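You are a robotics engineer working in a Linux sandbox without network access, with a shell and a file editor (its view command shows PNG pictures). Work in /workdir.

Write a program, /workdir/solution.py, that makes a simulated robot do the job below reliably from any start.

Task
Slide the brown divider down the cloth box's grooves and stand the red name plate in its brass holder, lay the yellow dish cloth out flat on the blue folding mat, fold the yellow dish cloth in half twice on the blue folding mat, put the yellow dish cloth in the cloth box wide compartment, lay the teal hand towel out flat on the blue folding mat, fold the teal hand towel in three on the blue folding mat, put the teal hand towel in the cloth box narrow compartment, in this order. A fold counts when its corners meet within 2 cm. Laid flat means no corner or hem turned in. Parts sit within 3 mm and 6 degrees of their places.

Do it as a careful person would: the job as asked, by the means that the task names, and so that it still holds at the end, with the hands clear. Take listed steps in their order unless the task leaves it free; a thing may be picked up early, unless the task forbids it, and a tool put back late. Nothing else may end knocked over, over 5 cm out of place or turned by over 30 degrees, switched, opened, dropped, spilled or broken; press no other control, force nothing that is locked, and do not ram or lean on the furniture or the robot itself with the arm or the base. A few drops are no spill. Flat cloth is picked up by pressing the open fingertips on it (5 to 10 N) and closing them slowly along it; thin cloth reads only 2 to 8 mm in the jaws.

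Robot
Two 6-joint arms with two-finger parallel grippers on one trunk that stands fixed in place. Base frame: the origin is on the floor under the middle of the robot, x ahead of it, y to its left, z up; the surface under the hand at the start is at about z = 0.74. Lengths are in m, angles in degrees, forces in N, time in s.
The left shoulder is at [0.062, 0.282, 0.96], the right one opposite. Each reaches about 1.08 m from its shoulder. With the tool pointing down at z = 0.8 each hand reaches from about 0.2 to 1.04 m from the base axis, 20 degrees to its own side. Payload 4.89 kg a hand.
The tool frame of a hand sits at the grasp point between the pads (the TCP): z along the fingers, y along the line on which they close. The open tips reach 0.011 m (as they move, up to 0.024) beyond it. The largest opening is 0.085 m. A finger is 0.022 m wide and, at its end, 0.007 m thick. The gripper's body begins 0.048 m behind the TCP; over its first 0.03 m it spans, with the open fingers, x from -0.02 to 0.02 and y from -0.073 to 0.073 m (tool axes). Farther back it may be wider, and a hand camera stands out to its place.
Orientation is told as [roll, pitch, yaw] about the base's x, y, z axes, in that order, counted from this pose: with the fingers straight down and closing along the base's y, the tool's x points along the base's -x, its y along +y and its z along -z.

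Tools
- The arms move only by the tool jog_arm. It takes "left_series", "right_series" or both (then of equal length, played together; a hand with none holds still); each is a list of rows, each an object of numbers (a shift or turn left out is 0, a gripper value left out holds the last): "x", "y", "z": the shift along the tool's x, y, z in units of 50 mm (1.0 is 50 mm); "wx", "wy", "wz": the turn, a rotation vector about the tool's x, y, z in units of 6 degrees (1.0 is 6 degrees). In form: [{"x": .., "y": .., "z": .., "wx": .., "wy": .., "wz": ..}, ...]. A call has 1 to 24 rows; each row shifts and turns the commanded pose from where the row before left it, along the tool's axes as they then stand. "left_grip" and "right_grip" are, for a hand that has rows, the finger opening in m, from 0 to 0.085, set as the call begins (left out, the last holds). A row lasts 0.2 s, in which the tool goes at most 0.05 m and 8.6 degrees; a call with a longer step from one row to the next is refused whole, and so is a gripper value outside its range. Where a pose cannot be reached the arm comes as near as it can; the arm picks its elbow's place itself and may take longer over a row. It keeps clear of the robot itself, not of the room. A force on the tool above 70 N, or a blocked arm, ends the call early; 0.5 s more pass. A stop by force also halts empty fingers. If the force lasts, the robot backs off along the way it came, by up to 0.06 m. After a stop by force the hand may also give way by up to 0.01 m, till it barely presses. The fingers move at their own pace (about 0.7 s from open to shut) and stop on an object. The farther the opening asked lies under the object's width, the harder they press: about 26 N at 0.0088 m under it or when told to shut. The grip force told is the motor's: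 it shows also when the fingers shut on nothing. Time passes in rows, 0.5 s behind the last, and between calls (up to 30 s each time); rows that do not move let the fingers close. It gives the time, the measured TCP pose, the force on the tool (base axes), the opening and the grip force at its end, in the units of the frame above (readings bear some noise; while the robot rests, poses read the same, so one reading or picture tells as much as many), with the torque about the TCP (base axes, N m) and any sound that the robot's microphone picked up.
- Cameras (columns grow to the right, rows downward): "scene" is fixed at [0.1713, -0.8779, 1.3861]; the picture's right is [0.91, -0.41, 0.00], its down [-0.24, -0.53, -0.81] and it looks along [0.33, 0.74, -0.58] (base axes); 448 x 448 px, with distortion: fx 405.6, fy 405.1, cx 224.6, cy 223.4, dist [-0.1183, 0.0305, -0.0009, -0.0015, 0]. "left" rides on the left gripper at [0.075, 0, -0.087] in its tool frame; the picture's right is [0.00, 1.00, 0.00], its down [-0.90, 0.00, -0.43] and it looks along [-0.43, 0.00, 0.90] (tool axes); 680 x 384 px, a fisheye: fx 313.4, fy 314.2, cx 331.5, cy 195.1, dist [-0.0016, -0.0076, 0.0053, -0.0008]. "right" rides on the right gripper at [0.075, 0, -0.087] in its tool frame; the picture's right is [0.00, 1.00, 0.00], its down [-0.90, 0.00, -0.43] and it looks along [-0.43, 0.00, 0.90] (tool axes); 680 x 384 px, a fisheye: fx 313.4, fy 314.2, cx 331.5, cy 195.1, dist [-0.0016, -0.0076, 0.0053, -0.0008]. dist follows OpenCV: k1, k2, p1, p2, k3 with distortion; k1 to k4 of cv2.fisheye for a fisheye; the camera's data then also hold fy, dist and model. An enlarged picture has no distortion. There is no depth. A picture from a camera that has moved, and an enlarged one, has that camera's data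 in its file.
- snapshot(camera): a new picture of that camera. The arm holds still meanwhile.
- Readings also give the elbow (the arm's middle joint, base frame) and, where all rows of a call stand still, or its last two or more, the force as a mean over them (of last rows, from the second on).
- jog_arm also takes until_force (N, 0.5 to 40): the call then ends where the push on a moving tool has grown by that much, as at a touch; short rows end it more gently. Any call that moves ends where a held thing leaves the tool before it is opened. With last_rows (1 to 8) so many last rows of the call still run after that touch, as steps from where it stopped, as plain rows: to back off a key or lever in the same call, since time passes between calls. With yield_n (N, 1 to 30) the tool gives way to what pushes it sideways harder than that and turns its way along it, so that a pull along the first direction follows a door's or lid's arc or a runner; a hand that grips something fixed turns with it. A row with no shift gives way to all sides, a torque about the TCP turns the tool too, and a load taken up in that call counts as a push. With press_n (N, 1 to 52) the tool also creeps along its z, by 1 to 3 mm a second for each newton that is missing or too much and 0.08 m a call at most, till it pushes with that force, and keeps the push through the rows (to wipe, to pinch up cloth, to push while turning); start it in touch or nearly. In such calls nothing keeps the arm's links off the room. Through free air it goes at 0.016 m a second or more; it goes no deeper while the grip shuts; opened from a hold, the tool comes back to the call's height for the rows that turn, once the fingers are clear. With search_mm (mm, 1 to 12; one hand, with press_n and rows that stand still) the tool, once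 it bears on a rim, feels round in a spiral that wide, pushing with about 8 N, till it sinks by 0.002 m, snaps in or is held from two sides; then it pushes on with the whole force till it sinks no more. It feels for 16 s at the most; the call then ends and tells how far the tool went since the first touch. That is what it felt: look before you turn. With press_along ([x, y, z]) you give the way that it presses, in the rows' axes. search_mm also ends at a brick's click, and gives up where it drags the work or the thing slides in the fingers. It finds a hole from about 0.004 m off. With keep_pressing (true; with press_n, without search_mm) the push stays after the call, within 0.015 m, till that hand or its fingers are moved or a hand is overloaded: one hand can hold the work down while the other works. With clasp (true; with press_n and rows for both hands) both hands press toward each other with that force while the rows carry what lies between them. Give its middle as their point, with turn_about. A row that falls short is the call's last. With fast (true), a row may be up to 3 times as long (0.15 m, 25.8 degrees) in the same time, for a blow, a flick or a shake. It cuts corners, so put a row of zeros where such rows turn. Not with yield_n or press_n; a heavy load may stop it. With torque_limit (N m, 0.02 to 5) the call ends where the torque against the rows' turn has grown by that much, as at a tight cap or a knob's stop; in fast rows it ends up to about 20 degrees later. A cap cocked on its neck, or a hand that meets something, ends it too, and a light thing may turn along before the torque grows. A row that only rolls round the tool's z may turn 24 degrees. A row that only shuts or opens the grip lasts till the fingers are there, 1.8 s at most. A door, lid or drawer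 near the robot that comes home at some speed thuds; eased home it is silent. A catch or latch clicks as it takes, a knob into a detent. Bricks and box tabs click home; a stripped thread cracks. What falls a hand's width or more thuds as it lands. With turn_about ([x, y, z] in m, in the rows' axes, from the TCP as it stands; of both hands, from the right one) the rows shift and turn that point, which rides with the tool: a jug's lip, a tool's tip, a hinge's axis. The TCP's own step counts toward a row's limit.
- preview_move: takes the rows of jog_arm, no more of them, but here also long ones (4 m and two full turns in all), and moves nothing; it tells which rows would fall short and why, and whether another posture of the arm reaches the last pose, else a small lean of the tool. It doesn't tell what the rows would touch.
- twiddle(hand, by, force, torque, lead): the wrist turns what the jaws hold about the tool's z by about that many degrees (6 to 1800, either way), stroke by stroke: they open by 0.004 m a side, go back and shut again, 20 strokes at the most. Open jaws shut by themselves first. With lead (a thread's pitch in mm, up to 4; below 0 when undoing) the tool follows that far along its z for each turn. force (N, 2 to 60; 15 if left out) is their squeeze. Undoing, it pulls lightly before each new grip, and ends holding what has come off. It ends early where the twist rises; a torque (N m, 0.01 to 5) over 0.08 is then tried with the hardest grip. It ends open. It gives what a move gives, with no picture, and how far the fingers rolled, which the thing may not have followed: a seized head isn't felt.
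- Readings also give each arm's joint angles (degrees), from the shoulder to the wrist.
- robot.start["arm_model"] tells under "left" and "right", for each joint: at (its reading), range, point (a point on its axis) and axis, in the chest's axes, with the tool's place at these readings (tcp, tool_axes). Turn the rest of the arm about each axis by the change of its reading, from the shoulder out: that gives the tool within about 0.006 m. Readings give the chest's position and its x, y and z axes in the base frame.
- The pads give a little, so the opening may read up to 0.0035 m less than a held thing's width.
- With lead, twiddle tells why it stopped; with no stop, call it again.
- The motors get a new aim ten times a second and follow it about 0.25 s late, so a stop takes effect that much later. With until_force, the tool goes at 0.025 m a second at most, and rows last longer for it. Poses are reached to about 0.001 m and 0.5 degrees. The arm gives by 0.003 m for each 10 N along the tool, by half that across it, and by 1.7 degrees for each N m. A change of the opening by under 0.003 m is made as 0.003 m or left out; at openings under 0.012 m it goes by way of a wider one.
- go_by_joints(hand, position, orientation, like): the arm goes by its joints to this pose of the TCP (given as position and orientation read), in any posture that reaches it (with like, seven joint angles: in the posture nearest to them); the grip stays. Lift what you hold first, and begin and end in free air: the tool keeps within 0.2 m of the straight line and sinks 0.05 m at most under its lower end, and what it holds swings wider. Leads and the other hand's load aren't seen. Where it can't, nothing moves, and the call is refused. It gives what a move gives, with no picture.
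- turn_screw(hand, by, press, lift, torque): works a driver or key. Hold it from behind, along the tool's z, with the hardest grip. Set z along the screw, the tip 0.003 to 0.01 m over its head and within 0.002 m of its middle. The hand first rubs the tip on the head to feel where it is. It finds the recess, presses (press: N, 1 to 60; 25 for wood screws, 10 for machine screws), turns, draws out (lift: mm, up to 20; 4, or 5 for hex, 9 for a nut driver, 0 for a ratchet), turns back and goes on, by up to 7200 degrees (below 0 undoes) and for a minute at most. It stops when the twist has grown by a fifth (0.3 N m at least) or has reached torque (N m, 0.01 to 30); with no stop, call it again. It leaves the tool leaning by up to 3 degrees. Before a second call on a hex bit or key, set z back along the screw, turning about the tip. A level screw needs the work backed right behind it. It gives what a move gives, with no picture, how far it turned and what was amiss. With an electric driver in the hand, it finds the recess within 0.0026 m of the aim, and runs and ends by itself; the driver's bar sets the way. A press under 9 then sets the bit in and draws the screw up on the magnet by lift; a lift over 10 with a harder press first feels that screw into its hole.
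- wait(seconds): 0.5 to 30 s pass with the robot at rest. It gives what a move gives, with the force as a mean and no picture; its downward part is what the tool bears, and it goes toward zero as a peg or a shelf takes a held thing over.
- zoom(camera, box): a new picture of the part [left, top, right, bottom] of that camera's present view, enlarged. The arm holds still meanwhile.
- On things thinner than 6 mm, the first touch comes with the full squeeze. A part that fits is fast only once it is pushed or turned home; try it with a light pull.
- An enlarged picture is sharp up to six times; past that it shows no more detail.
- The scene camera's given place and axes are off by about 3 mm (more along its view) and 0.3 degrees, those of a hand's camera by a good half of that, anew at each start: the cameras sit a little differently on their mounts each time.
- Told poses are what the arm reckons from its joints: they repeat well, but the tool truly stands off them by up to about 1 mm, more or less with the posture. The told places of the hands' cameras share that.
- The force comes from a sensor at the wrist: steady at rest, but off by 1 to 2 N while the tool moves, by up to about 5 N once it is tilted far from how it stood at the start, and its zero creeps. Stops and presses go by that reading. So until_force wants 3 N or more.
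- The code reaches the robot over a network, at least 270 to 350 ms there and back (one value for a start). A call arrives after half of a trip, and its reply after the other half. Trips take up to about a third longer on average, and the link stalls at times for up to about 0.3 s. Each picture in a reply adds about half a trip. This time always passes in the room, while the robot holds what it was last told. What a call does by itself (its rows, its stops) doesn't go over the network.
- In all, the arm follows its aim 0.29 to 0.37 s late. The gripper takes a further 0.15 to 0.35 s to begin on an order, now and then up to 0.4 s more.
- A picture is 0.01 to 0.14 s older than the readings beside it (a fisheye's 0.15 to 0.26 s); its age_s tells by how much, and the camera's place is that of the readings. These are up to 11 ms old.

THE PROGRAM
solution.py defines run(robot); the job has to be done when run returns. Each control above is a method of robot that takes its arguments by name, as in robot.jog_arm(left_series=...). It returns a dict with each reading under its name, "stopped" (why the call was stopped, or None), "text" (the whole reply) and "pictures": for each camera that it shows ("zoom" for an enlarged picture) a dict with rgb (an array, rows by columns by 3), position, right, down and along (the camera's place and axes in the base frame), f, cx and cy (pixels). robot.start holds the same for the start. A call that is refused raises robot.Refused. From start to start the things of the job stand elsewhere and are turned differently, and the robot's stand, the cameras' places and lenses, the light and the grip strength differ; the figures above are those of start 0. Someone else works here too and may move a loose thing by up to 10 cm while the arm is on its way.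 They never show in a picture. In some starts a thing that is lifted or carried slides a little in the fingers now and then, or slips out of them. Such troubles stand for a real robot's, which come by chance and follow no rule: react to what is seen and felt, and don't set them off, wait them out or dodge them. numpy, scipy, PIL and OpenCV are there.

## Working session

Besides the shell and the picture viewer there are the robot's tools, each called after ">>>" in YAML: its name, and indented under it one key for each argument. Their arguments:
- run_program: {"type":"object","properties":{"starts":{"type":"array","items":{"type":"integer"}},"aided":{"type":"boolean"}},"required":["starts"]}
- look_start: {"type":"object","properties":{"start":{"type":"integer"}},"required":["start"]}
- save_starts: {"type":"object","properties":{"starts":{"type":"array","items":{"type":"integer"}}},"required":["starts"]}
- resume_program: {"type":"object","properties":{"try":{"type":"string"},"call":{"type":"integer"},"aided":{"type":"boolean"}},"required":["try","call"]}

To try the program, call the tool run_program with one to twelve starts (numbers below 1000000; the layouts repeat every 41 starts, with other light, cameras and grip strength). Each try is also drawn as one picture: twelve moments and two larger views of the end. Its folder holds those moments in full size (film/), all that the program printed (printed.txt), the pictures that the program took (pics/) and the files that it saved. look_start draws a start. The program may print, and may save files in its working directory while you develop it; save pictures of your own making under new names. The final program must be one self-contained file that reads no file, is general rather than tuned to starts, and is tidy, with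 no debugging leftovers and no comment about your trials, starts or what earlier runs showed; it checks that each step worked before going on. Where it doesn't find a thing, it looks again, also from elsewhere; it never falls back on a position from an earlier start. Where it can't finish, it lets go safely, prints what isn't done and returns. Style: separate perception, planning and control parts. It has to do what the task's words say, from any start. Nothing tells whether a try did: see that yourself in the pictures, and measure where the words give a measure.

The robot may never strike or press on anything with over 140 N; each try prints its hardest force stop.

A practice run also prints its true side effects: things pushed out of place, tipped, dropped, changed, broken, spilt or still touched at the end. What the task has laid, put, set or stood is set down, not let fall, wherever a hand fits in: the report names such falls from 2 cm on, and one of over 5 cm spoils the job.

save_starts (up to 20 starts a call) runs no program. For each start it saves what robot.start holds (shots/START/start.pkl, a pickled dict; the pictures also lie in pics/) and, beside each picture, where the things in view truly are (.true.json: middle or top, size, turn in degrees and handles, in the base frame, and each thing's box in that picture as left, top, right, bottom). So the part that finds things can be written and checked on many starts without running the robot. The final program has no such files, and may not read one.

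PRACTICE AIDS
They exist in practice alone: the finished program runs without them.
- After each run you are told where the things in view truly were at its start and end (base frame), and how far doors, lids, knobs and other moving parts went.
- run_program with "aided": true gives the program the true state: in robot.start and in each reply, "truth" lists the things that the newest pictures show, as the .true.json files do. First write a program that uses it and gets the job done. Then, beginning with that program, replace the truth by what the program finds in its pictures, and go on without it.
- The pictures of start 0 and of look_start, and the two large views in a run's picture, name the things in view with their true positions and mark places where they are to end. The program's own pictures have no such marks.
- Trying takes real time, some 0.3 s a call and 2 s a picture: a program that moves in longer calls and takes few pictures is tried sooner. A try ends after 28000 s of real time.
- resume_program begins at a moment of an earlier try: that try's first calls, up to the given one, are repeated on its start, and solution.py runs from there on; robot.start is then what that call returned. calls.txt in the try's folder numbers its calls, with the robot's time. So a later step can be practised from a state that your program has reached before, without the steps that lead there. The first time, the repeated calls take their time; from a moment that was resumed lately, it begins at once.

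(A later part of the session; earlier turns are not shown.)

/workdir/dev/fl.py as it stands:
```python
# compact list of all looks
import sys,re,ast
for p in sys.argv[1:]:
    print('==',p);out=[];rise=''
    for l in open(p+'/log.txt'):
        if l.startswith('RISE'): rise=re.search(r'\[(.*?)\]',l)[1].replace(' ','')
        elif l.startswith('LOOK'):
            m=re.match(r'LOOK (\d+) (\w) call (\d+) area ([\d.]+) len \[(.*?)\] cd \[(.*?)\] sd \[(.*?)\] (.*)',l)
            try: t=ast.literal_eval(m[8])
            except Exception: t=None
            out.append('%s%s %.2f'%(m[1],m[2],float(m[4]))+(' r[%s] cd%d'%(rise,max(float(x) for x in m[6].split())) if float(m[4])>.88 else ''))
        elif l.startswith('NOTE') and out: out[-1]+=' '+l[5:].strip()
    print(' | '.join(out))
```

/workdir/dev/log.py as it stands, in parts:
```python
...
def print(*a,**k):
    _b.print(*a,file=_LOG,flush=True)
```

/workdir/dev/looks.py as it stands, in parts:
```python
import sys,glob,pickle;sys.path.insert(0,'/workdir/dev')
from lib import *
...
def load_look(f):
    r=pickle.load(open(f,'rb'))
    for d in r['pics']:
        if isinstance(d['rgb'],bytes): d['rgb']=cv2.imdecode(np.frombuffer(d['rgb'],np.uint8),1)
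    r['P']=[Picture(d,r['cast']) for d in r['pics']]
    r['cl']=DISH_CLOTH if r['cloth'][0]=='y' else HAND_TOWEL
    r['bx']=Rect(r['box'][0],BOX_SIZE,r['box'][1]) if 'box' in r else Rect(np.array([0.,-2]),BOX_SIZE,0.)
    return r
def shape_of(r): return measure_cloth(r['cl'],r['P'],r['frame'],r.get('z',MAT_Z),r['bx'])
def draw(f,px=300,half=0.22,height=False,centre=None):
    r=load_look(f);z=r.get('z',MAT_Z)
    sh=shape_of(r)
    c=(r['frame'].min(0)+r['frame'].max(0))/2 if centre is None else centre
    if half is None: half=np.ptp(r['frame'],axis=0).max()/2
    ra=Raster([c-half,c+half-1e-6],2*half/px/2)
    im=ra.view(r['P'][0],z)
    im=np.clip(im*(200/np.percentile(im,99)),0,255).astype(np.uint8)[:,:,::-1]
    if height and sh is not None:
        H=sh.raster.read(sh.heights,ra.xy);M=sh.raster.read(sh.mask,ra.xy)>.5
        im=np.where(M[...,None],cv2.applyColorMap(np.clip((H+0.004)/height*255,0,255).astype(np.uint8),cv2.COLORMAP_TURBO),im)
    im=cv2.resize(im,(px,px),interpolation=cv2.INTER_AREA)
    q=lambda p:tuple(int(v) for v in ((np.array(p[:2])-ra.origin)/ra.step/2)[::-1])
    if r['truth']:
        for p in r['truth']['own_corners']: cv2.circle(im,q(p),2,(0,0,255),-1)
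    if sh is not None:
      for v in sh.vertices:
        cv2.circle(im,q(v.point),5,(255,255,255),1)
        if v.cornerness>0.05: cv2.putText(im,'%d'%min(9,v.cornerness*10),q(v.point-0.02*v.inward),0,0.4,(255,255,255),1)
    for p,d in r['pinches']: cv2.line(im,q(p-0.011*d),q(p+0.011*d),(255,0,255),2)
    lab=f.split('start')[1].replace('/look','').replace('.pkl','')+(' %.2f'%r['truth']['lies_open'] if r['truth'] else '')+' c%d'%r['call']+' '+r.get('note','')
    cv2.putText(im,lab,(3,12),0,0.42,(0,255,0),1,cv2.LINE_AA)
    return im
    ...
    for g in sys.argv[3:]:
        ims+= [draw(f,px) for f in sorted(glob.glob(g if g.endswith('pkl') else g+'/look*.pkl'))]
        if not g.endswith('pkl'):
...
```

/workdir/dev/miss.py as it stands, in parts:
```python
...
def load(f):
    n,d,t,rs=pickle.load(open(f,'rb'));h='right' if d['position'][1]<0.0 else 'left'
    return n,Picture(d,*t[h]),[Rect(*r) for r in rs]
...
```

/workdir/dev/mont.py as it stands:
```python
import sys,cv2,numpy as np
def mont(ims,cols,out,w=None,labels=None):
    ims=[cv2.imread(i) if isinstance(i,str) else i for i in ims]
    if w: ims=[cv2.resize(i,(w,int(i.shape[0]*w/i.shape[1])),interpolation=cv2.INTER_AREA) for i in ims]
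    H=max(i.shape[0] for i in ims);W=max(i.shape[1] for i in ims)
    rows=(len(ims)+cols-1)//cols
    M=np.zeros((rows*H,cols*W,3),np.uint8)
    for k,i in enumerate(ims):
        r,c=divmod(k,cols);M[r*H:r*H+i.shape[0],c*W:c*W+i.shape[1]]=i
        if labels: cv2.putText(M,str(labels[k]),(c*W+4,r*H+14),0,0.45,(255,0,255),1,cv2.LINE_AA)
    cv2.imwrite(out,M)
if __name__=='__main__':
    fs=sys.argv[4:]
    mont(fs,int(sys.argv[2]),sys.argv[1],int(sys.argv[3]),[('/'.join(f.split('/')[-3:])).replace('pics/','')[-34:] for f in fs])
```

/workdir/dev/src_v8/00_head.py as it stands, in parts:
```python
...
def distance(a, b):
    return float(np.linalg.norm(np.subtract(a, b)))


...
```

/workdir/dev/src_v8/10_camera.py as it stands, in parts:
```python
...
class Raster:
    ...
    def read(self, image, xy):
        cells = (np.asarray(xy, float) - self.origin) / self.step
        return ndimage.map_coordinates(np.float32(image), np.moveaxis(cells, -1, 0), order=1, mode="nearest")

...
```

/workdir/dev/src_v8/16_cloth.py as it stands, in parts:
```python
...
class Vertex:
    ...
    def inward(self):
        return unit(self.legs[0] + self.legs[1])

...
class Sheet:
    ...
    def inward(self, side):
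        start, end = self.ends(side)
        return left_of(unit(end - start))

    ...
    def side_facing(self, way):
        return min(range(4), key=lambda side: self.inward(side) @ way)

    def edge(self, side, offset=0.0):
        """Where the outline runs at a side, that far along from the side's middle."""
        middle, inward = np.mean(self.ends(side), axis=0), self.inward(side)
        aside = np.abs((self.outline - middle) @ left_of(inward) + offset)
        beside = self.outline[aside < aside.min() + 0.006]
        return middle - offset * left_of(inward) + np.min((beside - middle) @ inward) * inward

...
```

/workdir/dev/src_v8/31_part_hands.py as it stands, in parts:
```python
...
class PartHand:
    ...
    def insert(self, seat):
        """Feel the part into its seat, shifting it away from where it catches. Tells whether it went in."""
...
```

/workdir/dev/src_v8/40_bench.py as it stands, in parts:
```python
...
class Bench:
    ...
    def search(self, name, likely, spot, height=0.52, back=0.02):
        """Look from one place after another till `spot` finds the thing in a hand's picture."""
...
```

View /tmp/m.png

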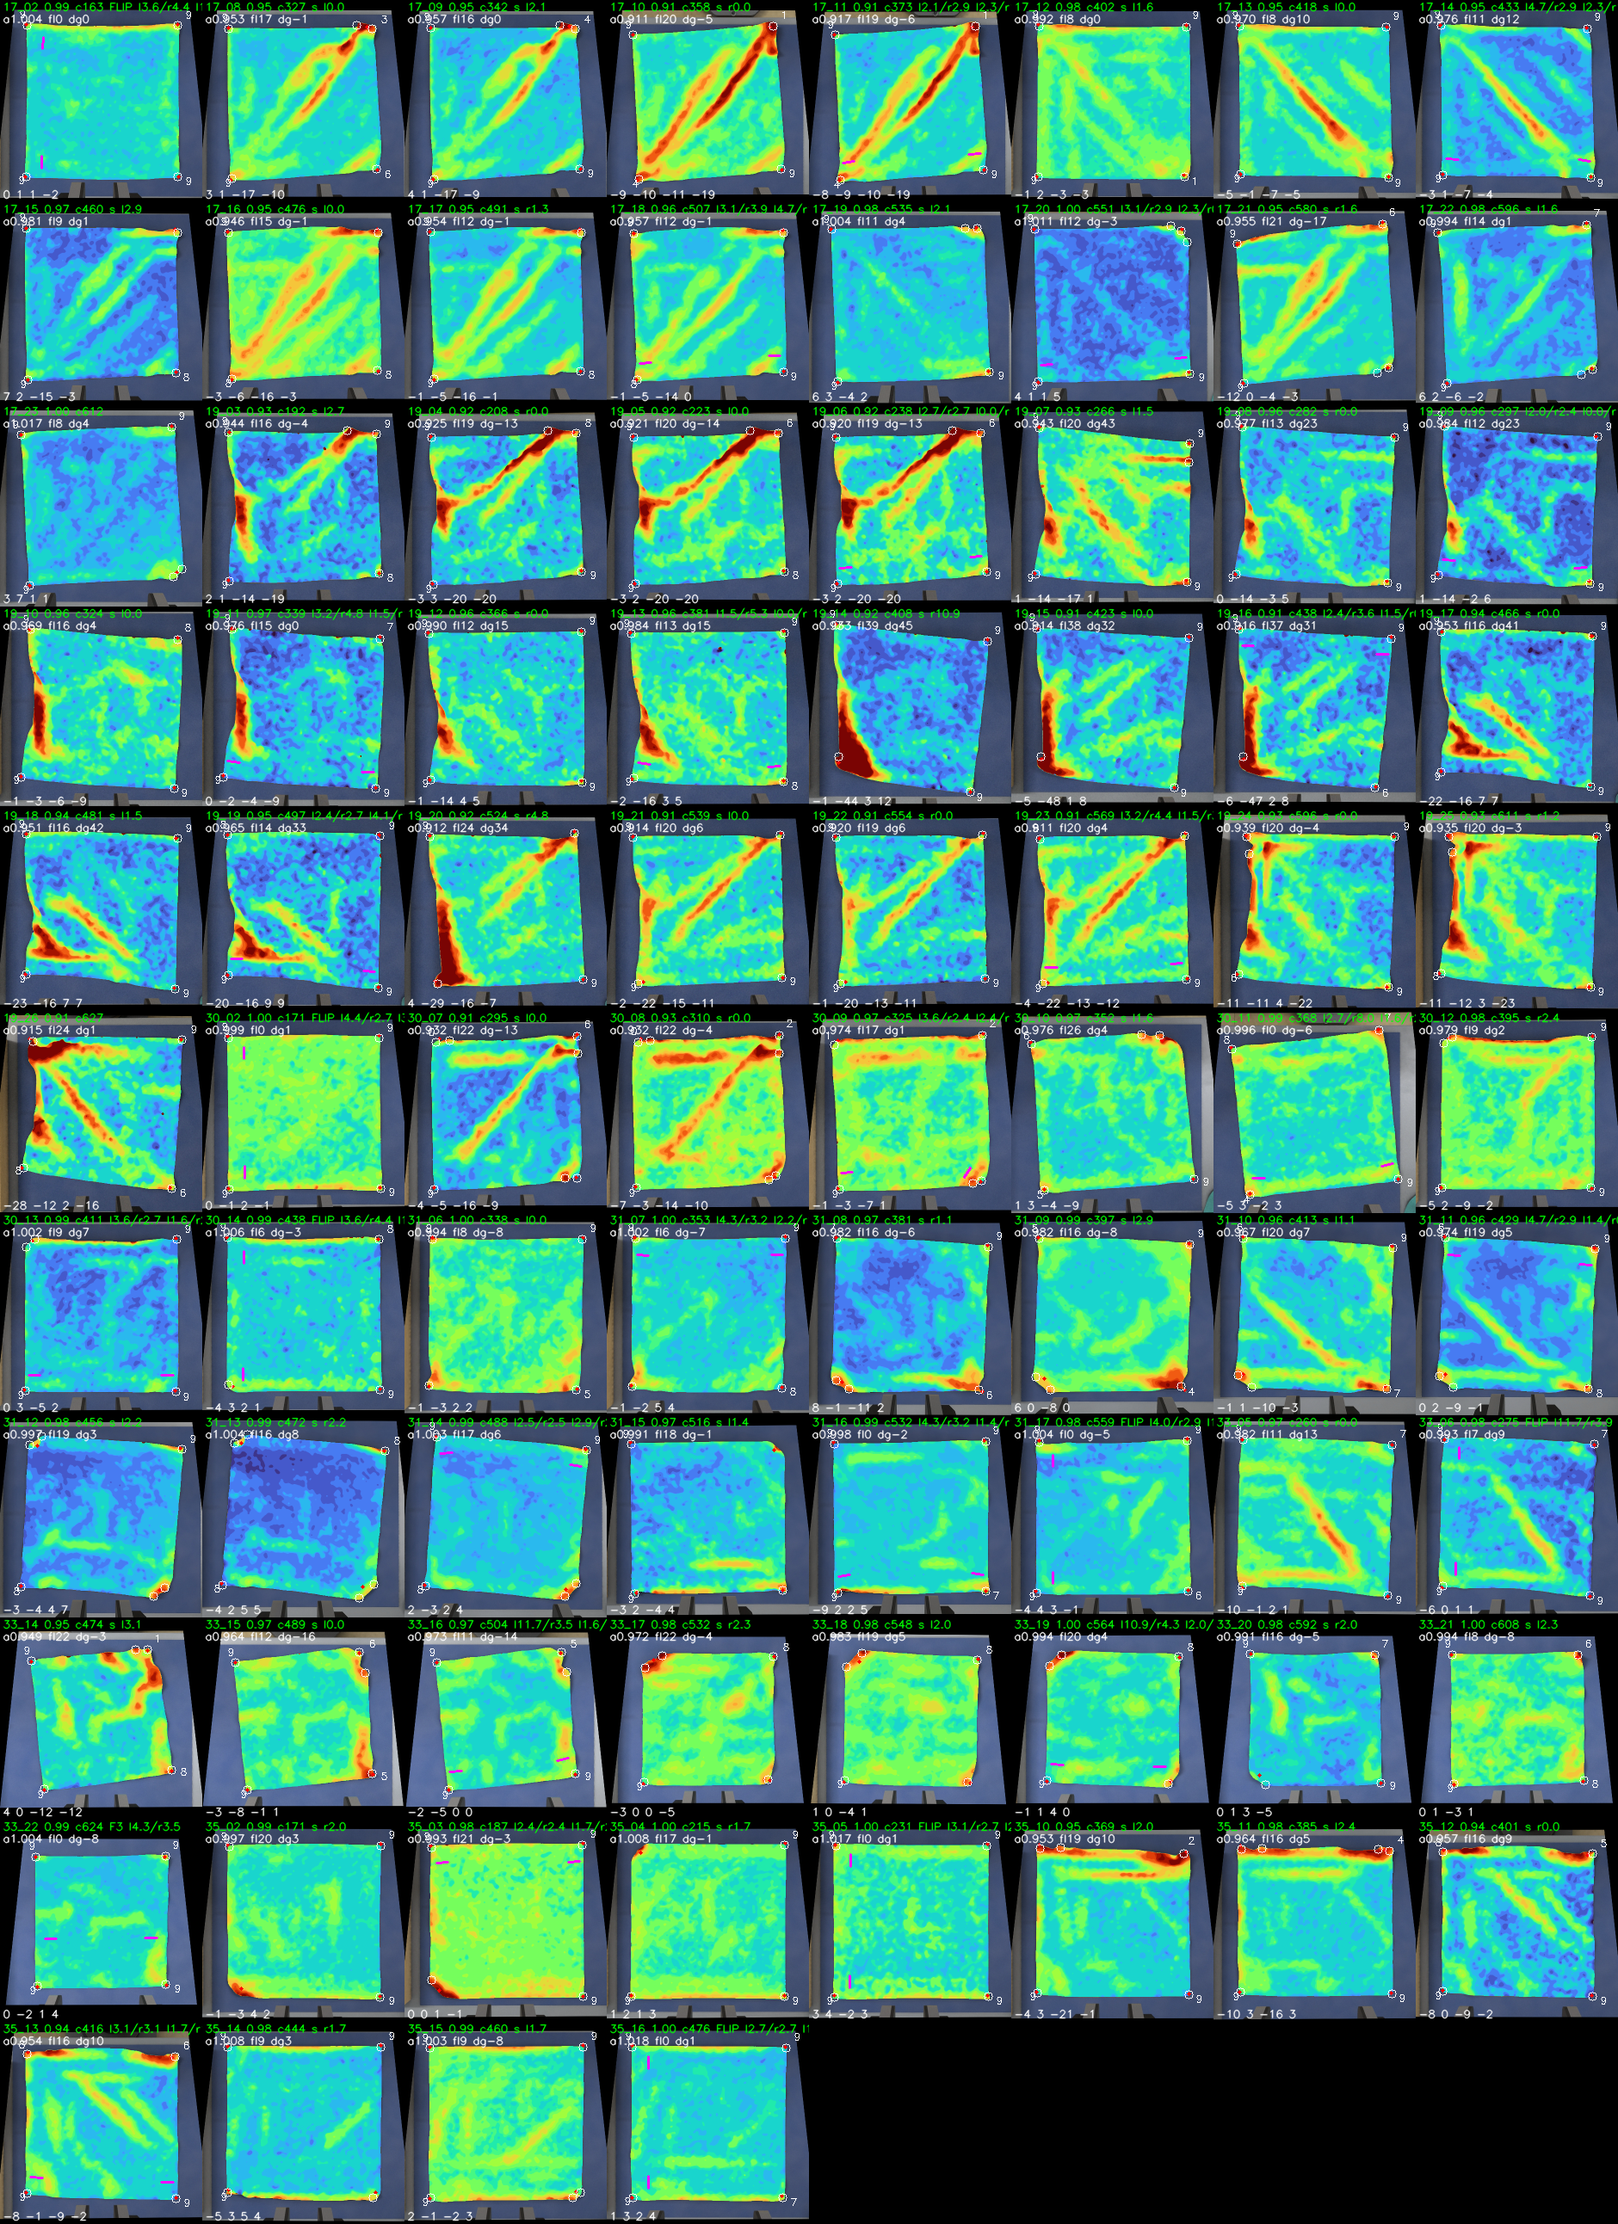

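```bash
cd /workdir && python3 dev/fl.py runs/075_start{17,30,31,33,35,36,37,38,39,40}
```

```text
== runs/075_start17
0y 0.23 l3.9/r3.1 l2.1/r3.6 | 1y 0.75 l2.9/r2.9 l1.6/r1.6 | 2y 1.00 r[4,1,1,6] cd3 FLIP l3.6/r4.4 l1.6/r2.3 | 3y 0.50 UNFOLD l2.9 l0.0 | 4y 0.35 l4.4/r3.6 l3.6/r2.1 | 5y 0.38 l3.1/r8.3 l2.3/r0.0 | 6y 0.53 l3.6/r3.6 l0.0/r2.9 | 7y 0.86 LOOSE l3.6/r8.1 l2.1/r1.6 | 8y 0.95 r[4,7,4,14] cd8 s l0.0 | 9y 0.96 r[2,7,2,13] cd7 s l2.1 | 10y 0.91 r[1,9,3,12] cd8 s r0.0 | 11y 0.92 r[3,10,3,14] cd7 l2.1/r2.9 l2.3/r1.6 | 12y 0.99 r[2,1,4,0] cd9 s l1.6 | 13y 0.97 r[3,2,3,0] cd4 s l0.0 | 14y 0.98 r[3,2,4,4] cd5 l4.7/r2.9 l2.3/r1.6 | 15y 0.98 r[1,5,3,9] cd5 s l2.9 | 16y 0.95 r[1,6,2,8] cd7 s l0.0 | 17y 0.95 r[1,7,3,10] cd7 s r1.3 | 18y 0.96 r[6,6,1,7] cd8 l3.1/r3.9 l4.7/r1.6 | 19y 1.00 r[0,3,7,7] cd10 s l2.1 | 20y 1.01 r[2,4,9,8] cd16 l3.1/r2.9 l2.3/r0.0 | 21y 0.95 r[9,2,5,8] cd12 s r1.6 | 22y 0.99 r[5,1,5,8] cd13 s l1.6 | 23y 1.02 r[5,1,5,4] cd13
== runs/075_start30
0y 0.18 l2.4/r5.6 l0.8/r4.0 | 1y 0.27 l2.7/r2.4 l1.6/r1.6 | 2y 1.00 r[1,1,3,1] cd3 FLIP l4.4/r2.7 l3.2/r5.2 | 3y 0.48 UNFOLD l0.0 !PINCH | 4y 0.48 r2.4 r0.0 | 5y 0.33 l4.0/r8.0 l4.0/r0.0 | 6y 0.49 l3.2/r3.6 l1.6/r1.6 | 7y 0.93 r[3,0,7,12] cd10 s l0.0 | 8y 0.93 r[3,0,7,9] cd20 LOOSE s r0.0 | 9y 0.97 r[4,1,7,6] cd15 l3.6/r2.4 l2.4/r1.2 | 10y 0.98 r[6,5,3,11] cd21 s l1.6 | 11y 1.00 r[6,7,2,9] cd8 l2.7/r8.0 l1.6/r2.0 | 12y 0.98 r[4,1,1,0] cd5 s r2.4 | 13y 1.00 r[7,2,1,0] cd11 l3.6/r2.7 l1.6/r2.0 | 14y 1.01 r[2,4,3,5] cd8 FLIP l3.6/r4.4 l1.6/r2.0 | 15y 0.50 FLIP l2.7 l3.2 | 16y 0.23 STOW r6.8 | 17y 0.22 UNFOLD !NOPATH r2.7 r1.6 | 18y 0.30 LOOSE l4.4/r4.4 l4.8/r2.0 | 19y 0.23
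== runs/075_start31
0y 0.21 | 1y 0.21 !NOPATH l2.9 l2.2 | 2y 0.38 l2.9/r4.7 l2.5/r4.0 | 3y 0.50 l1.4/r6.1 !LOST | 4y 0.21 l6.5/r7.2 l3.2/r3.2 | 5y 0.54 LOOSE l4.3/r2.5 l2.2/r1.4 | 6y 0.99 r[5,6,5,-1] cd8 s l0.0 | 7y 1.00 r[5,7,3,0] cd7 l4.3/r3.2 l2.2/r1.4 | 8y 0.98 r[3,11,11,5] cd22 s r1.1 | 9y 0.98 r[4,6,12,7] cd20 s l2.9 | 10y 0.97 r[4,10,9,5] cd18 s l1.1 | 11y 0.97 r[4,8,10,10] cd17 l4.7/r2.9 l1.4/r0.0 | 12y 1.00 r[7,-1,11,8] cd20 s l2.2 | 13y 1.00 r[9,3,9,11] cd20 s r2.2 | 14y 1.00 r[2,3,11,8] cd18 l2.5/r2.5 l2.9/r2.5 | 15y 0.99 r[-1,2,9,3] cd20 s l1.4 | 16y 1.00 r[-1,5,7,3] cd4 l4.3/r3.2 l1.4/r1.1 | 17y 1.00 r[5,0,3,3] cd5 FLIP l4.0/r2.9 l1.4/r1.4 | 18y 0.49 FLIP l6.1 l2.5 | 19y 0.25 STOW r7.2 | 20y 0.24 | 21t 0.38 LOOSE
== runs/075_start33
0y 0.20 l2.3/r3.5 l0.0/r4.7 | 1y 0.49 l4.3/r3.5 l1.6/r1.6 | 2y 0.60 l2.3/r3.1 l1.6/r2.0 | 3y 0.68 l3.1/r2.7 l3.5/r0.0 | 4y 0.72 l3.1/r2.3 l2.0/r0.0 | 5y 0.98 r[1,6,2,2] cd6 s r0.0 | 6y 0.99 r[0,5,2,-1] cd5 FLIP l11.7/r3.9 l3.9/r2.0 | 7y 0.50 LOOSE FLIP l3.9 l2.7 | 8y 0.23 STOW r8.2 | 9y 0.23 | 10t 0.37 l2.0 l0.4 | 11t 0.32 l3.1/r0.0 r9.4 | 12t 0.14 l4.3 l3.9 | 13t 0.47 l3.1/r2.3 l3.1/r2.0 | 14t 0.95 r[1,2,7,9] cd13 s l3.1 | 15t 0.96 r[3,3,11,6] cd15 s l0.0 | 16t 0.97 r[3,4,4,5] cd15 l11.7/r3.5 l1.6/r2.3 | 17t 0.97 r[10,0,5,2] cd18 LOOSE s r2.3 | 18t 0.98 r[7,0,6,1] cd22 s l2.0 | 19t 0.99 r[13,1,7,3] cd21 l10.9/r4.3 l2.0/r1.6 | 20t 0.99 r[3,2,3,7] cd18 s r2.0 | 21t 0.99 r[3,4,5,8] cd10 s l2.3 | 22t 1.00 r[3,4,5,5] cd5 F3 l4.3/r3.5 | 23t 0.32 STOW l5.5/r4.7 | 24t 0.34 FIX | 25t 0.31
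== runs/075_start35
0y 0.22 l2.0/r9.5 l2.0/r3.7 | 1y 0.53 l3.7/r4.1 l1.7/r1.7 | 2y 1.00 r[2,12,3,0] cd18 s r2.0 | 3y 0.99 r[3,12,3,1] cd23 l2.4/r2.4 l1.7/r2.0 | 4y 1.01 r[7,3,4,1] cd18 s r1.7 | 5y 1.02 r[6,3,5,3] cd3 FLIP l3.1/r2.7 l2.7/r1.7 | 6y 0.51 UNFOLD !NOPATH l2.7 l0.0 | 7y 0.36 l4.4/r4.8 l4.1/r1.7 | 8y 0.38 LOOSE l3.1/r4.1 l3.7/r2.7 | 9y 0.72 l2.4/r3.1 l1.7/r7.1 | 10y 0.95 r[13,3,0,15] cd5 s l2.0 | 11y 0.96 r[12,3,0,12] cd5 s l2.4 | 12y 0.96 r[10,1,-1,12] cd9 s r0.0 | 13y 0.95 r[9,3,0,11] cd9 l3.1/r3.1 l1.7/r1.7 | 14y 1.01 r[1,6,7,1] cd11 s r1.7 | 15y 1.00 r[2,2,5,0] cd7 s l1.7 | 16y 1.02 r[3,3,4,0] cd5 FLIP l2.7/r2.7 l1.7/r1.7 | 17y 0.51 FLIP l11.2 l2.0 | 18y 0.30 UNFOLD !NOPATH l6.8 l2.0 | 19y 0.39 LOOSE l3.1/r2.7 l1.7/r2.4 | 20y 0.43
== runs/075_start36
0y 0.23 !NOPATH l4.4 l2.4 | 1y 0.30 l2.8/r3.2 l1.6/r2.4 | 2y 0.44 l2.8/r3.2 l2.4/r0.0 | 3y 0.91 r[3,3,10,12] cd17 s l2.4 | 4y 0.97 r[4,1,4,9] cd21 l2.4/r3.2 l1.6/r1.6 | 5y 1.00 r[5,2,3,2] cd11 s l1.6 | 6y 1.01 r[4,2,6,3] cd3 FLIP l2.8/r7.6 l1.6/r2.0 | 7y 0.50 FLIP l4.0 l2.4 | 8y 0.24 LOOSE STOW r6.8 | 9y 0.23 | 10t 0.39 l2.0 l1.6 | 11t 0.51 l2.4/r4.0 l2.0/r2.8 | 12t 0.87 l2.4/r2.4 l2.8/r2.8 | 13t 0.98 r[5,4,4,4] cd6 s l2.4 | 14t 0.99 r[4,2,2,7] cd14 l2.8/r3.2 l1.6/r0.0 | 15t 0.97 r[1,2,5,1] cd6 s r0.0 | 16t 0.97 r[0,2,4,-1] cd6 s l1.6 | 17t 0.98 r[1,3,1,0] cd5 F3 l2.0/r2.0 | 18t 0.31 LOOSE STOW l7.6/r6.0 | 19t 0.36 FIX | 20t 0.32
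== runs/075_start37
0y 0.25 l1.6/r3.6 l1.2/r4.4 | 1y 0.26 l2.8/r2.4 l2.4/r1.6 | 2y 0.81 l2.4/r2.8 l1.6/r1.6 | 3y 1.00 r[10,3,3,2] cd8 FLIP l2.4/r2.4 l1.6/r1.6 | 4y 0.50 FLIP l4.8 l2.4 | 5y 0.25 UNFOLD !NOPATH r2.0 r0.0 | 6y 0.38 l9.6/r2.4 l2.4/r1.6 | 7y 0.68 LOOSE l4.0/r4.0 l2.0/r2.4 | 8y 0.96 r[8,7,3,8] cd14 s l2.0 | 9y 0.97 r[7,9,4,9] cd21 l3.2/r2.8 l1.6/r1.6 | 10y 1.00 r[4,5,7,4] cd7 l2.8/r2.0 l4.8/r0.4 | 11y 0.94 r[5,3,9,5] cd13 s l0.8 | 12y 0.95 r[5,3,8,4] cd9 s l0.0 | 13y 0.95 r[5,3,3,4] cd8 s r1.6 | 14y 0.98 r[4,2,3,3] cd9 l3.2/r2.8 l6.8/r1.6 | 15y 0.98 r[3,6,4,4] cd5 FLIP l2.4/r3.2 l1.6/r1.6 | 16y 0.50 FLIP l6.0 l3.2 | 17y 0.24 STOW r4.8 | 18y 0.23 | 19t 0.47 LOOSE
== runs/075_start38
0y 0.22 | 1y 0.22 !NOPATH l6.4 l0.0 | 2y 0.25 l8.0/r3.6 l10.8/r2.4 | 3y 0.48 l2.0/r7.1 l0.0/r0.0 | 4y 0.96 r[0,14,1,4] cd5 s l0.0 | 5y 0.96 r[1,14,1,4] cd5 s r0.0 | 6y 0.96 r[1,14,3,6] cd6 l1.5/r2.8 l0.0/r1.5 | 7y 1.02 r[3,4,0,0] cd5 FLIP !NOPATH | 8y 1.01 r[3,4,1,1] cd6 FLIP !NOPATH | 9y 1.02 r[3,5,0,1] cd5 l2.8/r2.4 l1.5/r0.0 | 10y 0.95 r[3,8,0,3] cd3 LOOSE s r0.0 | 11y 0.95 r[3,10,2,2] cd4 l3.6/r4.1 l1.5/r2.0 | 12y 1.01 r[2,2,0,3] cd0 FLIP l3.2/r4.1 l2.0/r1.5 | 13y 0.50 FLIP l6.9 l2.8 | 14y 0.25 STOW r6.0 | 15y 0.25 | 16t 0.30 l2.4/r3.2 l0.0/r5.6 | 17t 0.49 l4.1/r0.0 r5.6 l2.0/r2.0 | 18t 1.00 r[7,5,1,10] cd6 LOOSE F3 l4.8/r2.4 | 19t 0.31 STOW l7.6/r6.9 | 20t 0.36 FIX | 21t 0.32
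== runs/075_start39
0y 0.23 | 1y 0.24 l5.3/r2.4 l2.0/r3.2 | 2y 0.71 l2.7/r9.5 l1.5/r2.4 | 3y 1.00 r[14,5,2,8] cd15 s r2.0 | 4y 0.98 r[8,6,0,7] cd17 s r0.0 | 5y 0.97 r[9,4,1,7] cd17 l2.0/r4.1 l5.3/r0.0 | 6y 0.98 r[9,5,6,4] cd9 s r2.0 | 7y 1.00 r[4,7,7,6] cd8 l4.4/r1.5 l1.5/r0.0 | 8y 1.02 r[0,4,8,3] cd5 LOOSE l4.8/r2.7 l0.0/r1.5 | 9y 1.00 r[2,4,4,0] cd2 FLIP !NOPATH | 10y 1.00 r[3,4,3,1] cd1 FLIP !NOPATH | 11y 1.00 r[3,4,4,1] cd1 l2.7/r2.4 l1.5/r2.4 | 12y 0.94 r[14,3,3,4] cd3 LOOSE s l2.4/r4.8 l1.5/r1.5 | 13y 1.01 r[4,2,8,2] cd7 l2.7/r2.4 l2.0/r1.5 | 14y 1.01 r[2,3,3,1] cd2 FLIP l2.4/r2.0 l2.4/r1.5 | 15y 0.48 FLIP l6.8 l2.4 | 16y 0.25 STOW r5.6 | 17y 0.24 | 18t 0.37 LOOSE l2.4/r4.4 l1.5/r3.6 | 19t 0.94 r[0,11,2,-2] cd6 LOOSE s r0.0 | 20t 0.93 r[1,13,4,0] cd5 s r0.0 | 21t 0.94 r[-1,6,3,-1] cd5 s l4.4 | 22t 0.98 r[-1,7,11,1] cd20
== runs/075_start40
0y 0.24 !NOPATH l0.0/r3.7 l0.0 !PINCH | 1y 0.27 !NOPATH l4.1 l3.0 | 2y 0.39 l3.7/r4.1 l3.7/r2.2 | 3y 0.39 l10.4/r2.2 l4.8/r1.5 | 4y 0.89 r[4,2,22,1] cd18 l8.9/r4.1 l1.5/r1.5 | 5y 1.01 r[7,1,4,1] cd12 s r1.5 | 6y 1.03 r[4,2,3,2] cd7 FLIP l3.3/r9.2 l1.5/r1.5 | 7y 0.50 FLIP l6.7 l2.2 | 8y 0.24 LOOSE STOW r6.3 | 9y 0.25 | 10t 0.43 l3.0 l1.9 | 11t 0.65 l2.2/r3.3 l3.0/r2.2 | 12t 0.85 l4.1/r3.0 l1.5/r0.0 | 13t 0.98 r[0,1,2,8] cd20 s l1.5 | 14t 1.01 r[0,0,2,4] cd5 F3 l2.2/r2.2 | 15t 0.32 STOW l3.3/r3.7 | 16t 0.37 FIX | 17t 0.32
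```

```bash
cd /workdir && cat dev/f2p.py; cat dev/cl.py; python3 dev/f2p.py runs/07[245]* 2>&1 | tail -50
```

```text
import sys,re,pickle,ast;import numpy as np
R=[r for r in pickle.load(open('/tmp/curl.pkl','rb')) if r[0]=='F2']
for r in sorted(R,key=lambda r:float(r[6])):
    log=open('/workdir/runs/%s/log.txt'%r[2].replace(':','_start')).read().split('LOOK %d '%r[3])[1].split('LOOK')[0].split('\n')
    c0=np.array(ast.literal_eval(log[0].split('] (',1)[1].join('(').replace('(','')+'('+log[0].split('] (',1)[1])[0])*1000-[0,0,742]
    far=np.argsort(-c0[:,0])[:2];out=[];p0=None
    for l,n in zip(log,log[1:]):
        if 'press_n' in l:
            m=re.search(r"\('([lr])', (\[.*?\]), ([-\d.]+), (\[.*?\]), (\[.*?\]), ([\d.]+), ([\d.]+)",l)
            tip=np.array(eval(m[2]))*1000
            if p0 is None: p0=tip
            if 'grip' not in l: continue
            c=np.array([[int(v) for v in q.split(',')] for q in n.split()[1:]]) if n.startswith('   C') else c0*np.nan
            out.append('o%.0f g%.0f F%.0f,%.0f '%(1000*float(m[6]),float(m[7]),eval(m[5])[0],eval(m[5])[2])+' '.join('%.0f,%.0f,%.0f'%(*(c[k]-c0[k])[:2],c[k][2]) for k in far))
    print(r[2],r[6],'yaw%.0f'%float(m[3]),' '.join('%.0f,%.0f,%.0f'%(c0[k][0]-p0[0],c0[k][1]-p0[1],c0[k][2]) for k in far),'|',' | '.join(out))
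import sys,re
# corner log: python3 dev/cl.py log first last
a,b=int(sys.argv[2]),int(sys.argv[3]);n=0;last=''
for l in open(sys.argv[1]):
    m=re.match(r'\s+#(\d+) jog (\d+) rows real \S+ clock (\S+) (\{.*?\}) (.*)',l)
    if m:
        n=int(m[1]);s='#%d'%n+('P' if 'press' in m[4] else '')
        for h in re.findall(r"\('[lr]'.*?\], [-0-9.e]+, [-0-9.e]+, [-0-9.e]+\)",m[5]):
            h=eval(h)
            if h[1][2]<0.9: s+=' %s %.0f %.0f %.1f F%.0f o%.1f'%(h[0],h[1][0]*1000,h[1][1]*1000,h[1][2]*1000-742,h[4][2],h[5]*1000)
    elif a<=n<=b:
        if l.startswith('   C'):
            if l!=last and ' o' in s: print(s,'|',l[5:].strip())
            last=l
        elif not l.startswith('LOOK'): print(l.rstrip()[:150])
075:30 2.7 yaw-88 13,40,1 -1,44,1 | o36 g0 F0,6 0,0,1 2,0,1 | o28 g0 F3,6 0,-1,6 2,-2,4 | o18 g0 F1,6 -3,-5,3 2,-4,8 | o9 g0 F0,6 -9,-6,1 0,-6,12
074:17 3.6 yaw-90 14,74,5 12,73,1 | o36 g0 F0,5 0,0,4 0,0,1 | o25 g0 F2,6 4,-5,2 0,-5,1 | o20 g1 F4,6 4,-10,1 0,-17,2 | o9 g0 F4,4 3,-17,1 -1,-24,1
074:3 3.6 yaw89 16,67,1 12,71,7 | o36 g0 F1,6 0,0,1 1,1,6 | o26 g1 F2,6 0,-8,4 3,-2,7 | o19 g0 F3,5 -5,-19,23 -2,-9,30 | o10 g2 F3,6 -10,-25,30 -9,-15,40
075:33 3.9 yaw87 14,52,1 10,49,11 | o37 g1 F3,7 0,0,1 0,0,12 | o29 g1 F4,6 0,0,3 -2,0,12 | o19 g1 F3,6 -3,-11,13 -6,-7,18 | o14 g1 F4,6 -13,-16,23 -24,-10,21
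075:36 4.0 yaw-88 11,52,10 3,50,14 | o36 g1 F4,4 0,0,10 1,0,14 | o24 g0 F2,8 -6,-15,21 -9,-8,34 | o20 g0 F3,6 -10,-23,29 -21,-18,44 | o12 g1 F4,5 -14,-28,31 -31,-22,46
072:22 4.8 yaw-90 8,70,5 7,66,1 | o36 g0 F1,6 0,0,5 0,0,1 | o28 g2 F2,6 0,-1,5 0,-1,1 | o16 g1 F0,8 -1,-4,13 0,-3,1 | o11 g0 F0,7 -2,-7,19 -1,-5,1
074:63 4.8 yaw-89 12,73,7 11,70,1 | o36 g0 F2,4 2,-1,7 0,0,1 | o28 g0 F3,5 1,-2,6 0,0,1 | o20 g0 F3,6 0,-6,13 1,-3,1 | o12 g0 F2,6 -2,-9,21 0,-6,1
075:37 4.8 yaw-91 15,50,4 13,54,4 | o36 g0 F3,6 0,0,4 0,0,4 | o26 g0 F3,6 -1,-3,4 -1,-3,7 | o12 g2 F-2,6 -6,-11,16 -13,-6,25 | o11 g2 F3,6 -5,-14,11 -16,-7,29
074:48 5.3 yaw-87 10,61,1 -0,65,12 | o37 g2 F0,6 0,0,1 0,0,12 | o26 g1 F1,5 -1,-3,1 0,-1,12 | o20 g0 F2,7 -1,-6,1 0,-1,10 | o11 g1 F3,5 -2,-9,1 2,-5,10
072:58 6.0 yaw-88 10,65,1 6,69,6 | o36 g1 F1,6 0,0,1 1,0,6 | o28 g0 F3,7 1,-4,1 0,0,5 | o20 g0 F2,6 1,-9,1 -1,-3,8 | o12 g1 F-1,6 -1,-12,1 -2,-7,19
075:37 6.0 yaw-85 9,50,9 9,51,17 | o36 g1 F1,6 -1,-1,11 -1,-1,19 | o27 g1 F-1,8 -4,-3,14 -2,-3,23 | o17 g0 F1,6 -6,-8,18 -1,-8,24 | o12 g1 F4,4 -15,-18,27 -12,-17,34
075:31 6.1 yaw-89 12,53,3 11,49,1 | o36 g1 F4,6 1,0,5 0,0,1 | o29 g1 F5,6 -1,1,10 -1,-1,1 | o19 g0 F2,7 -5,0,15 -8,-2,3 | o13 g0 F3,4 -13,-3,23 -11,-3,8
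075:40 6.7 yaw88 14,53,5 12,51,10 | o36 g0 F2,5 0,0,5 -1,0,8 | o28 g0 F1,6 0,-1,5 0,2,6 | o18 g0 F2,7 -2,-5,11 -3,0,13 | o11 g0 F2,4 -11,-9,20 -11,-3,21
075:39 6.8 yaw-88 7,49,14 7,49,4 | o36 g0 F1,5 0,0,14 0,0,5 | o28 g1 F5,7 -1,-3,19 0,-1,7 | o20 g0 F3,5 -4,-2,20 -3,-3,9 | o13 g0 F1,4 -13,-9,32 -3,-8,9
075:38 6.9 yaw-90 13,50,1 10,52,8 | o36 g0 F2,5 0,0,1 0,0,8 | o26 g0 F2,7 -4,-1,1 -3,1,6 | o20 g0 F2,6 -9,-2,5 -8,0,10 | o11 g1 F1,6 -13,-4,10 -12,-3,16
075:35 11.2 yaw-90 12,50,8 8,47,5 | o36 g1 F-2,8 -1,-1,9 0,0,6 | o28 g3 F2,7 -1,0,7 -1,-1,6 | o18 g0 F0,7 -3,-4,13 0,-8,3 | o12 g6 F2,4 -9,-8,21 -4,-13,11
```

```bash
cd /workdir && cat > dev/qm.py <<'EOF'
# H, Q and stowed looks of the yellow cloth
import sys,glob,pickle;sys.path.insert(0,'/workdir/dev')
from looks import *
px=int(sys.argv[2]);ims=[]
def q(f):
    r=pickle.load(open(f,'rb'))
    if not r['truth']: return ''
    c=np.array(r['truth']['own_corners'])*1000
    return 'Q%.0f/%.0f z%s'%(max(distance(a,b) for a in c for b in c),max(distance(a[:2],b[:2]) for a in c for b in c),','.join('%.0f'%v for v in sorted(c[:,2]-c[:,2].min())))
for d in sys.argv[3:]:
    fs=sorted(glob.glob(d+'/look*.pkl'))
    for k,f in enumerate(fs[:-1]):
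        r=pickle.load(open(f,'rb'))
        if r['cloth'][0]=='y' and 'FLIP' in r['note'] and '/' not in r['note'] and 'NOPATH' not in r['note']:
            im=draw(fs[k+1],px,0.11);cv2.putText(im,r['note'].replace('LOOSE','')+q(fs[k+1]),(3,px-6),0,0.45,(255,255,255),1,cv2.LINE_AA)
            ims+=[im,draw(fs[k+1],px,0.11,0.035)]
print(len(ims));mont(ims,int(sys.argv[1]),'/tmp/m.png')
EOF
time python3 dev/qm.py 6 300 runs/075* runs/074_start{3,17}
```

```text
24
real	0m8.097s
user	0m7.539s
sys	0m0.733s
```

View /tmp/m.png

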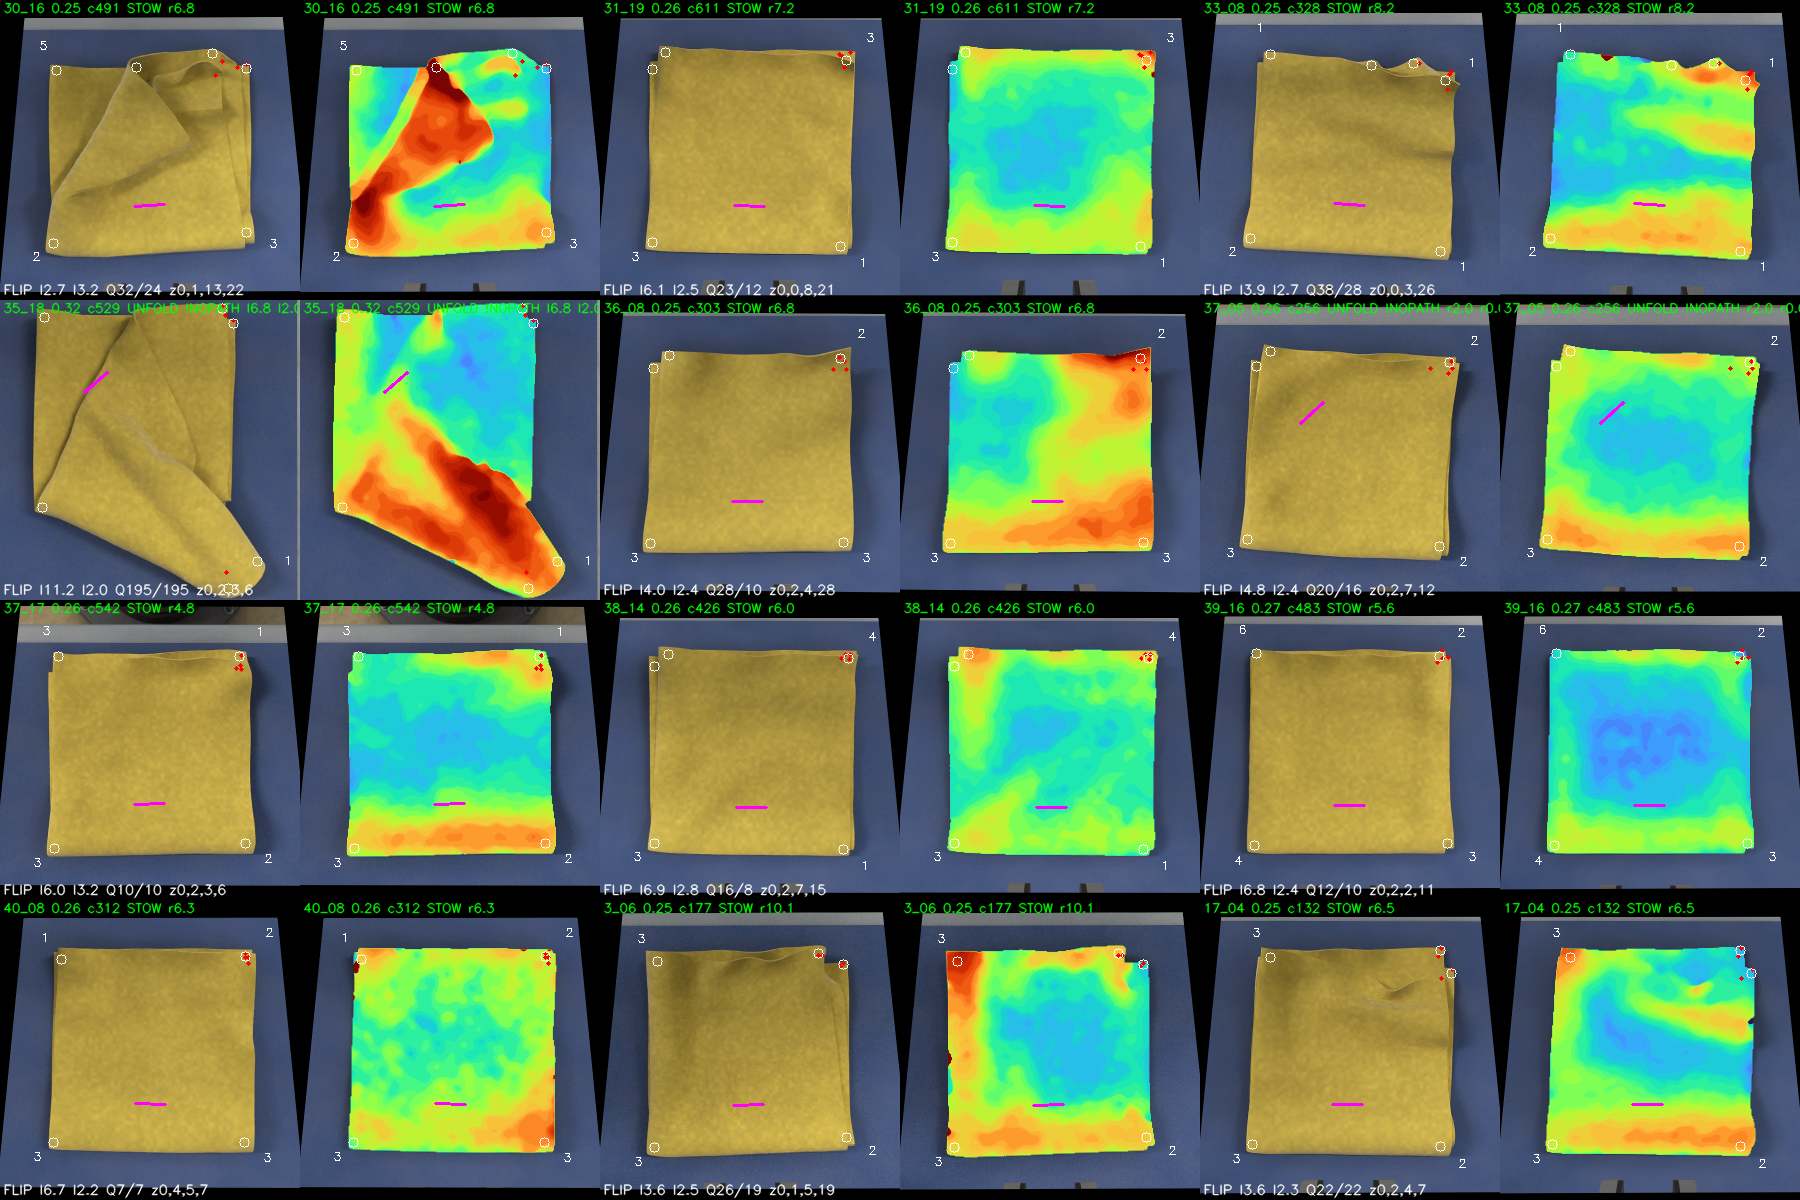

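```bash
cd /workdir && cat > dev/f2c.py <<'EOF'
import sys,glob,pickle,re;sys.path.insert(0,'/workdir/dev')
from looks import *
R=[]
for d in sys.argv[1:]:
    fs=sorted(glob.glob(d+'/look*.pkl'))
    for k,f in enumerate(fs[:-1]):
        r=pickle.load(open(f,'rb'))
        if r['cloth'][0]=='y' and 'FLIP' in r['note'] and '/' not in r['note'] and 'NOPATH' not in r['note']:
            sh=shape_of(load_look(fs[k-1]));s=sh.sheet;side=s.side_facing(np.array([1,0.]))
            ins=0.051 if '075' in d else 0.071;out=[]
            for sg in (1,-1):
                prof=[]
                for dd in (0.003,0.009,0.018,0.027,0.036):
                    pts=np.array([s.edge(side,sg*(s.lengths[side]/2-ins)+o)+dd*s.inward(side) for o in np.linspace(-.015,.015,7)])
                    prof.append(1000*(sh.raster.read(sh.heights,pts).mean()-np.median(sh.heights[sh.mask])))
                out.append(np.round(prof,1))
            prev=pickle.load(open(fs[k-2],'rb'))
            R.append((float(re.search(r'[lr]([\d.]+)',r['note'])[1]),d[5:],'lower',out[0],'upper',out[1]))
for r in sorted(R,key=lambda r:r[0]): print(*r)
EOF
time python3 dev/f2c.py runs/07[245]*
```

```text
2.7 075_start30 lower [ 2.   2.5  2.1  1.1 -0.7] upper [2.7 3.6 3.  0.4 0. ]
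3.6 074_start17 lower [ 0.9  0.8  0.1 -0.1 -0.4] upper [0.5 1.3 1.6 0.4 0.4]
3.6 074_start3 lower [6.9 3.6 2.3 0.2 0.1] upper [4.6 3.2 3.4 3.4 1.8]
3.9 075_start33 lower [ 0.4 -0.6  0.4  1.3  0.9] upper [1.4 1.  2.  2.3 0.9]
4.0 075_start36 lower [ 1.6  0.6 -0.3 -1.1 -0.8] upper [1.1 1.9 1.1 0.8 3.1]
4.8 072_start22 lower [-0.1  0.5 -0.2 -0.3 -0.9] upper [-0.4 -0.1 -0.  -0.1  0. ]
4.8 074_start63 lower [-1.2  0.2 -1.7 -1.1 -0.6] upper [0.  0.2 0.9 1.4 0.5]
4.8 075_start37 lower [ 3.4  1.9 -0.7 -0.  -0.9] upper [4.7 2.3 0.3 0.6 0.1]
5.3 074_start48 lower [ 0.1  1.9 -0.7 -0.1 -0.6] upper [-0.4 -0.1 -0.4 -0.5 -0.2]
6.0 072_start58 lower [ 0.6  1.1  0.   0.  -0.1] upper [-0.8 -0.  -0.1 -0.1  0. ]
6.0 075_start37 lower [0.7 3.3 3.2 0.2 0.1] upper [5.  2.5 0.9 2.1 0.4]
6.1 075_start31 lower [1.2 2.5 2.7 1.7 1.2] upper [ 1.6  2.7  2.   0.  -0.5]
6.7 075_start40 lower [0.2 0.7 0.6 0.2 0.2] upper [ 2.2  1.   0.6  0.2 -0. ]
6.8 075_start39 lower [ 0.2  3.   2.2  0.  -0.6] upper [ 0.9  2.6  2.3  0.  -0.9]
6.9 075_start38 lower [-0.3 -0.1 -0.2 -0.1  0. ] upper [0.  0.  0.4 0.7 0.2]
11.2 075_start35 lower [ 5.1  2.5  0.   0.  -0.1] upper [3.4 2.6 2.  3.1 2.1]
real	0m9.450s
user	0m10.795s
sys	0m1.439s
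```

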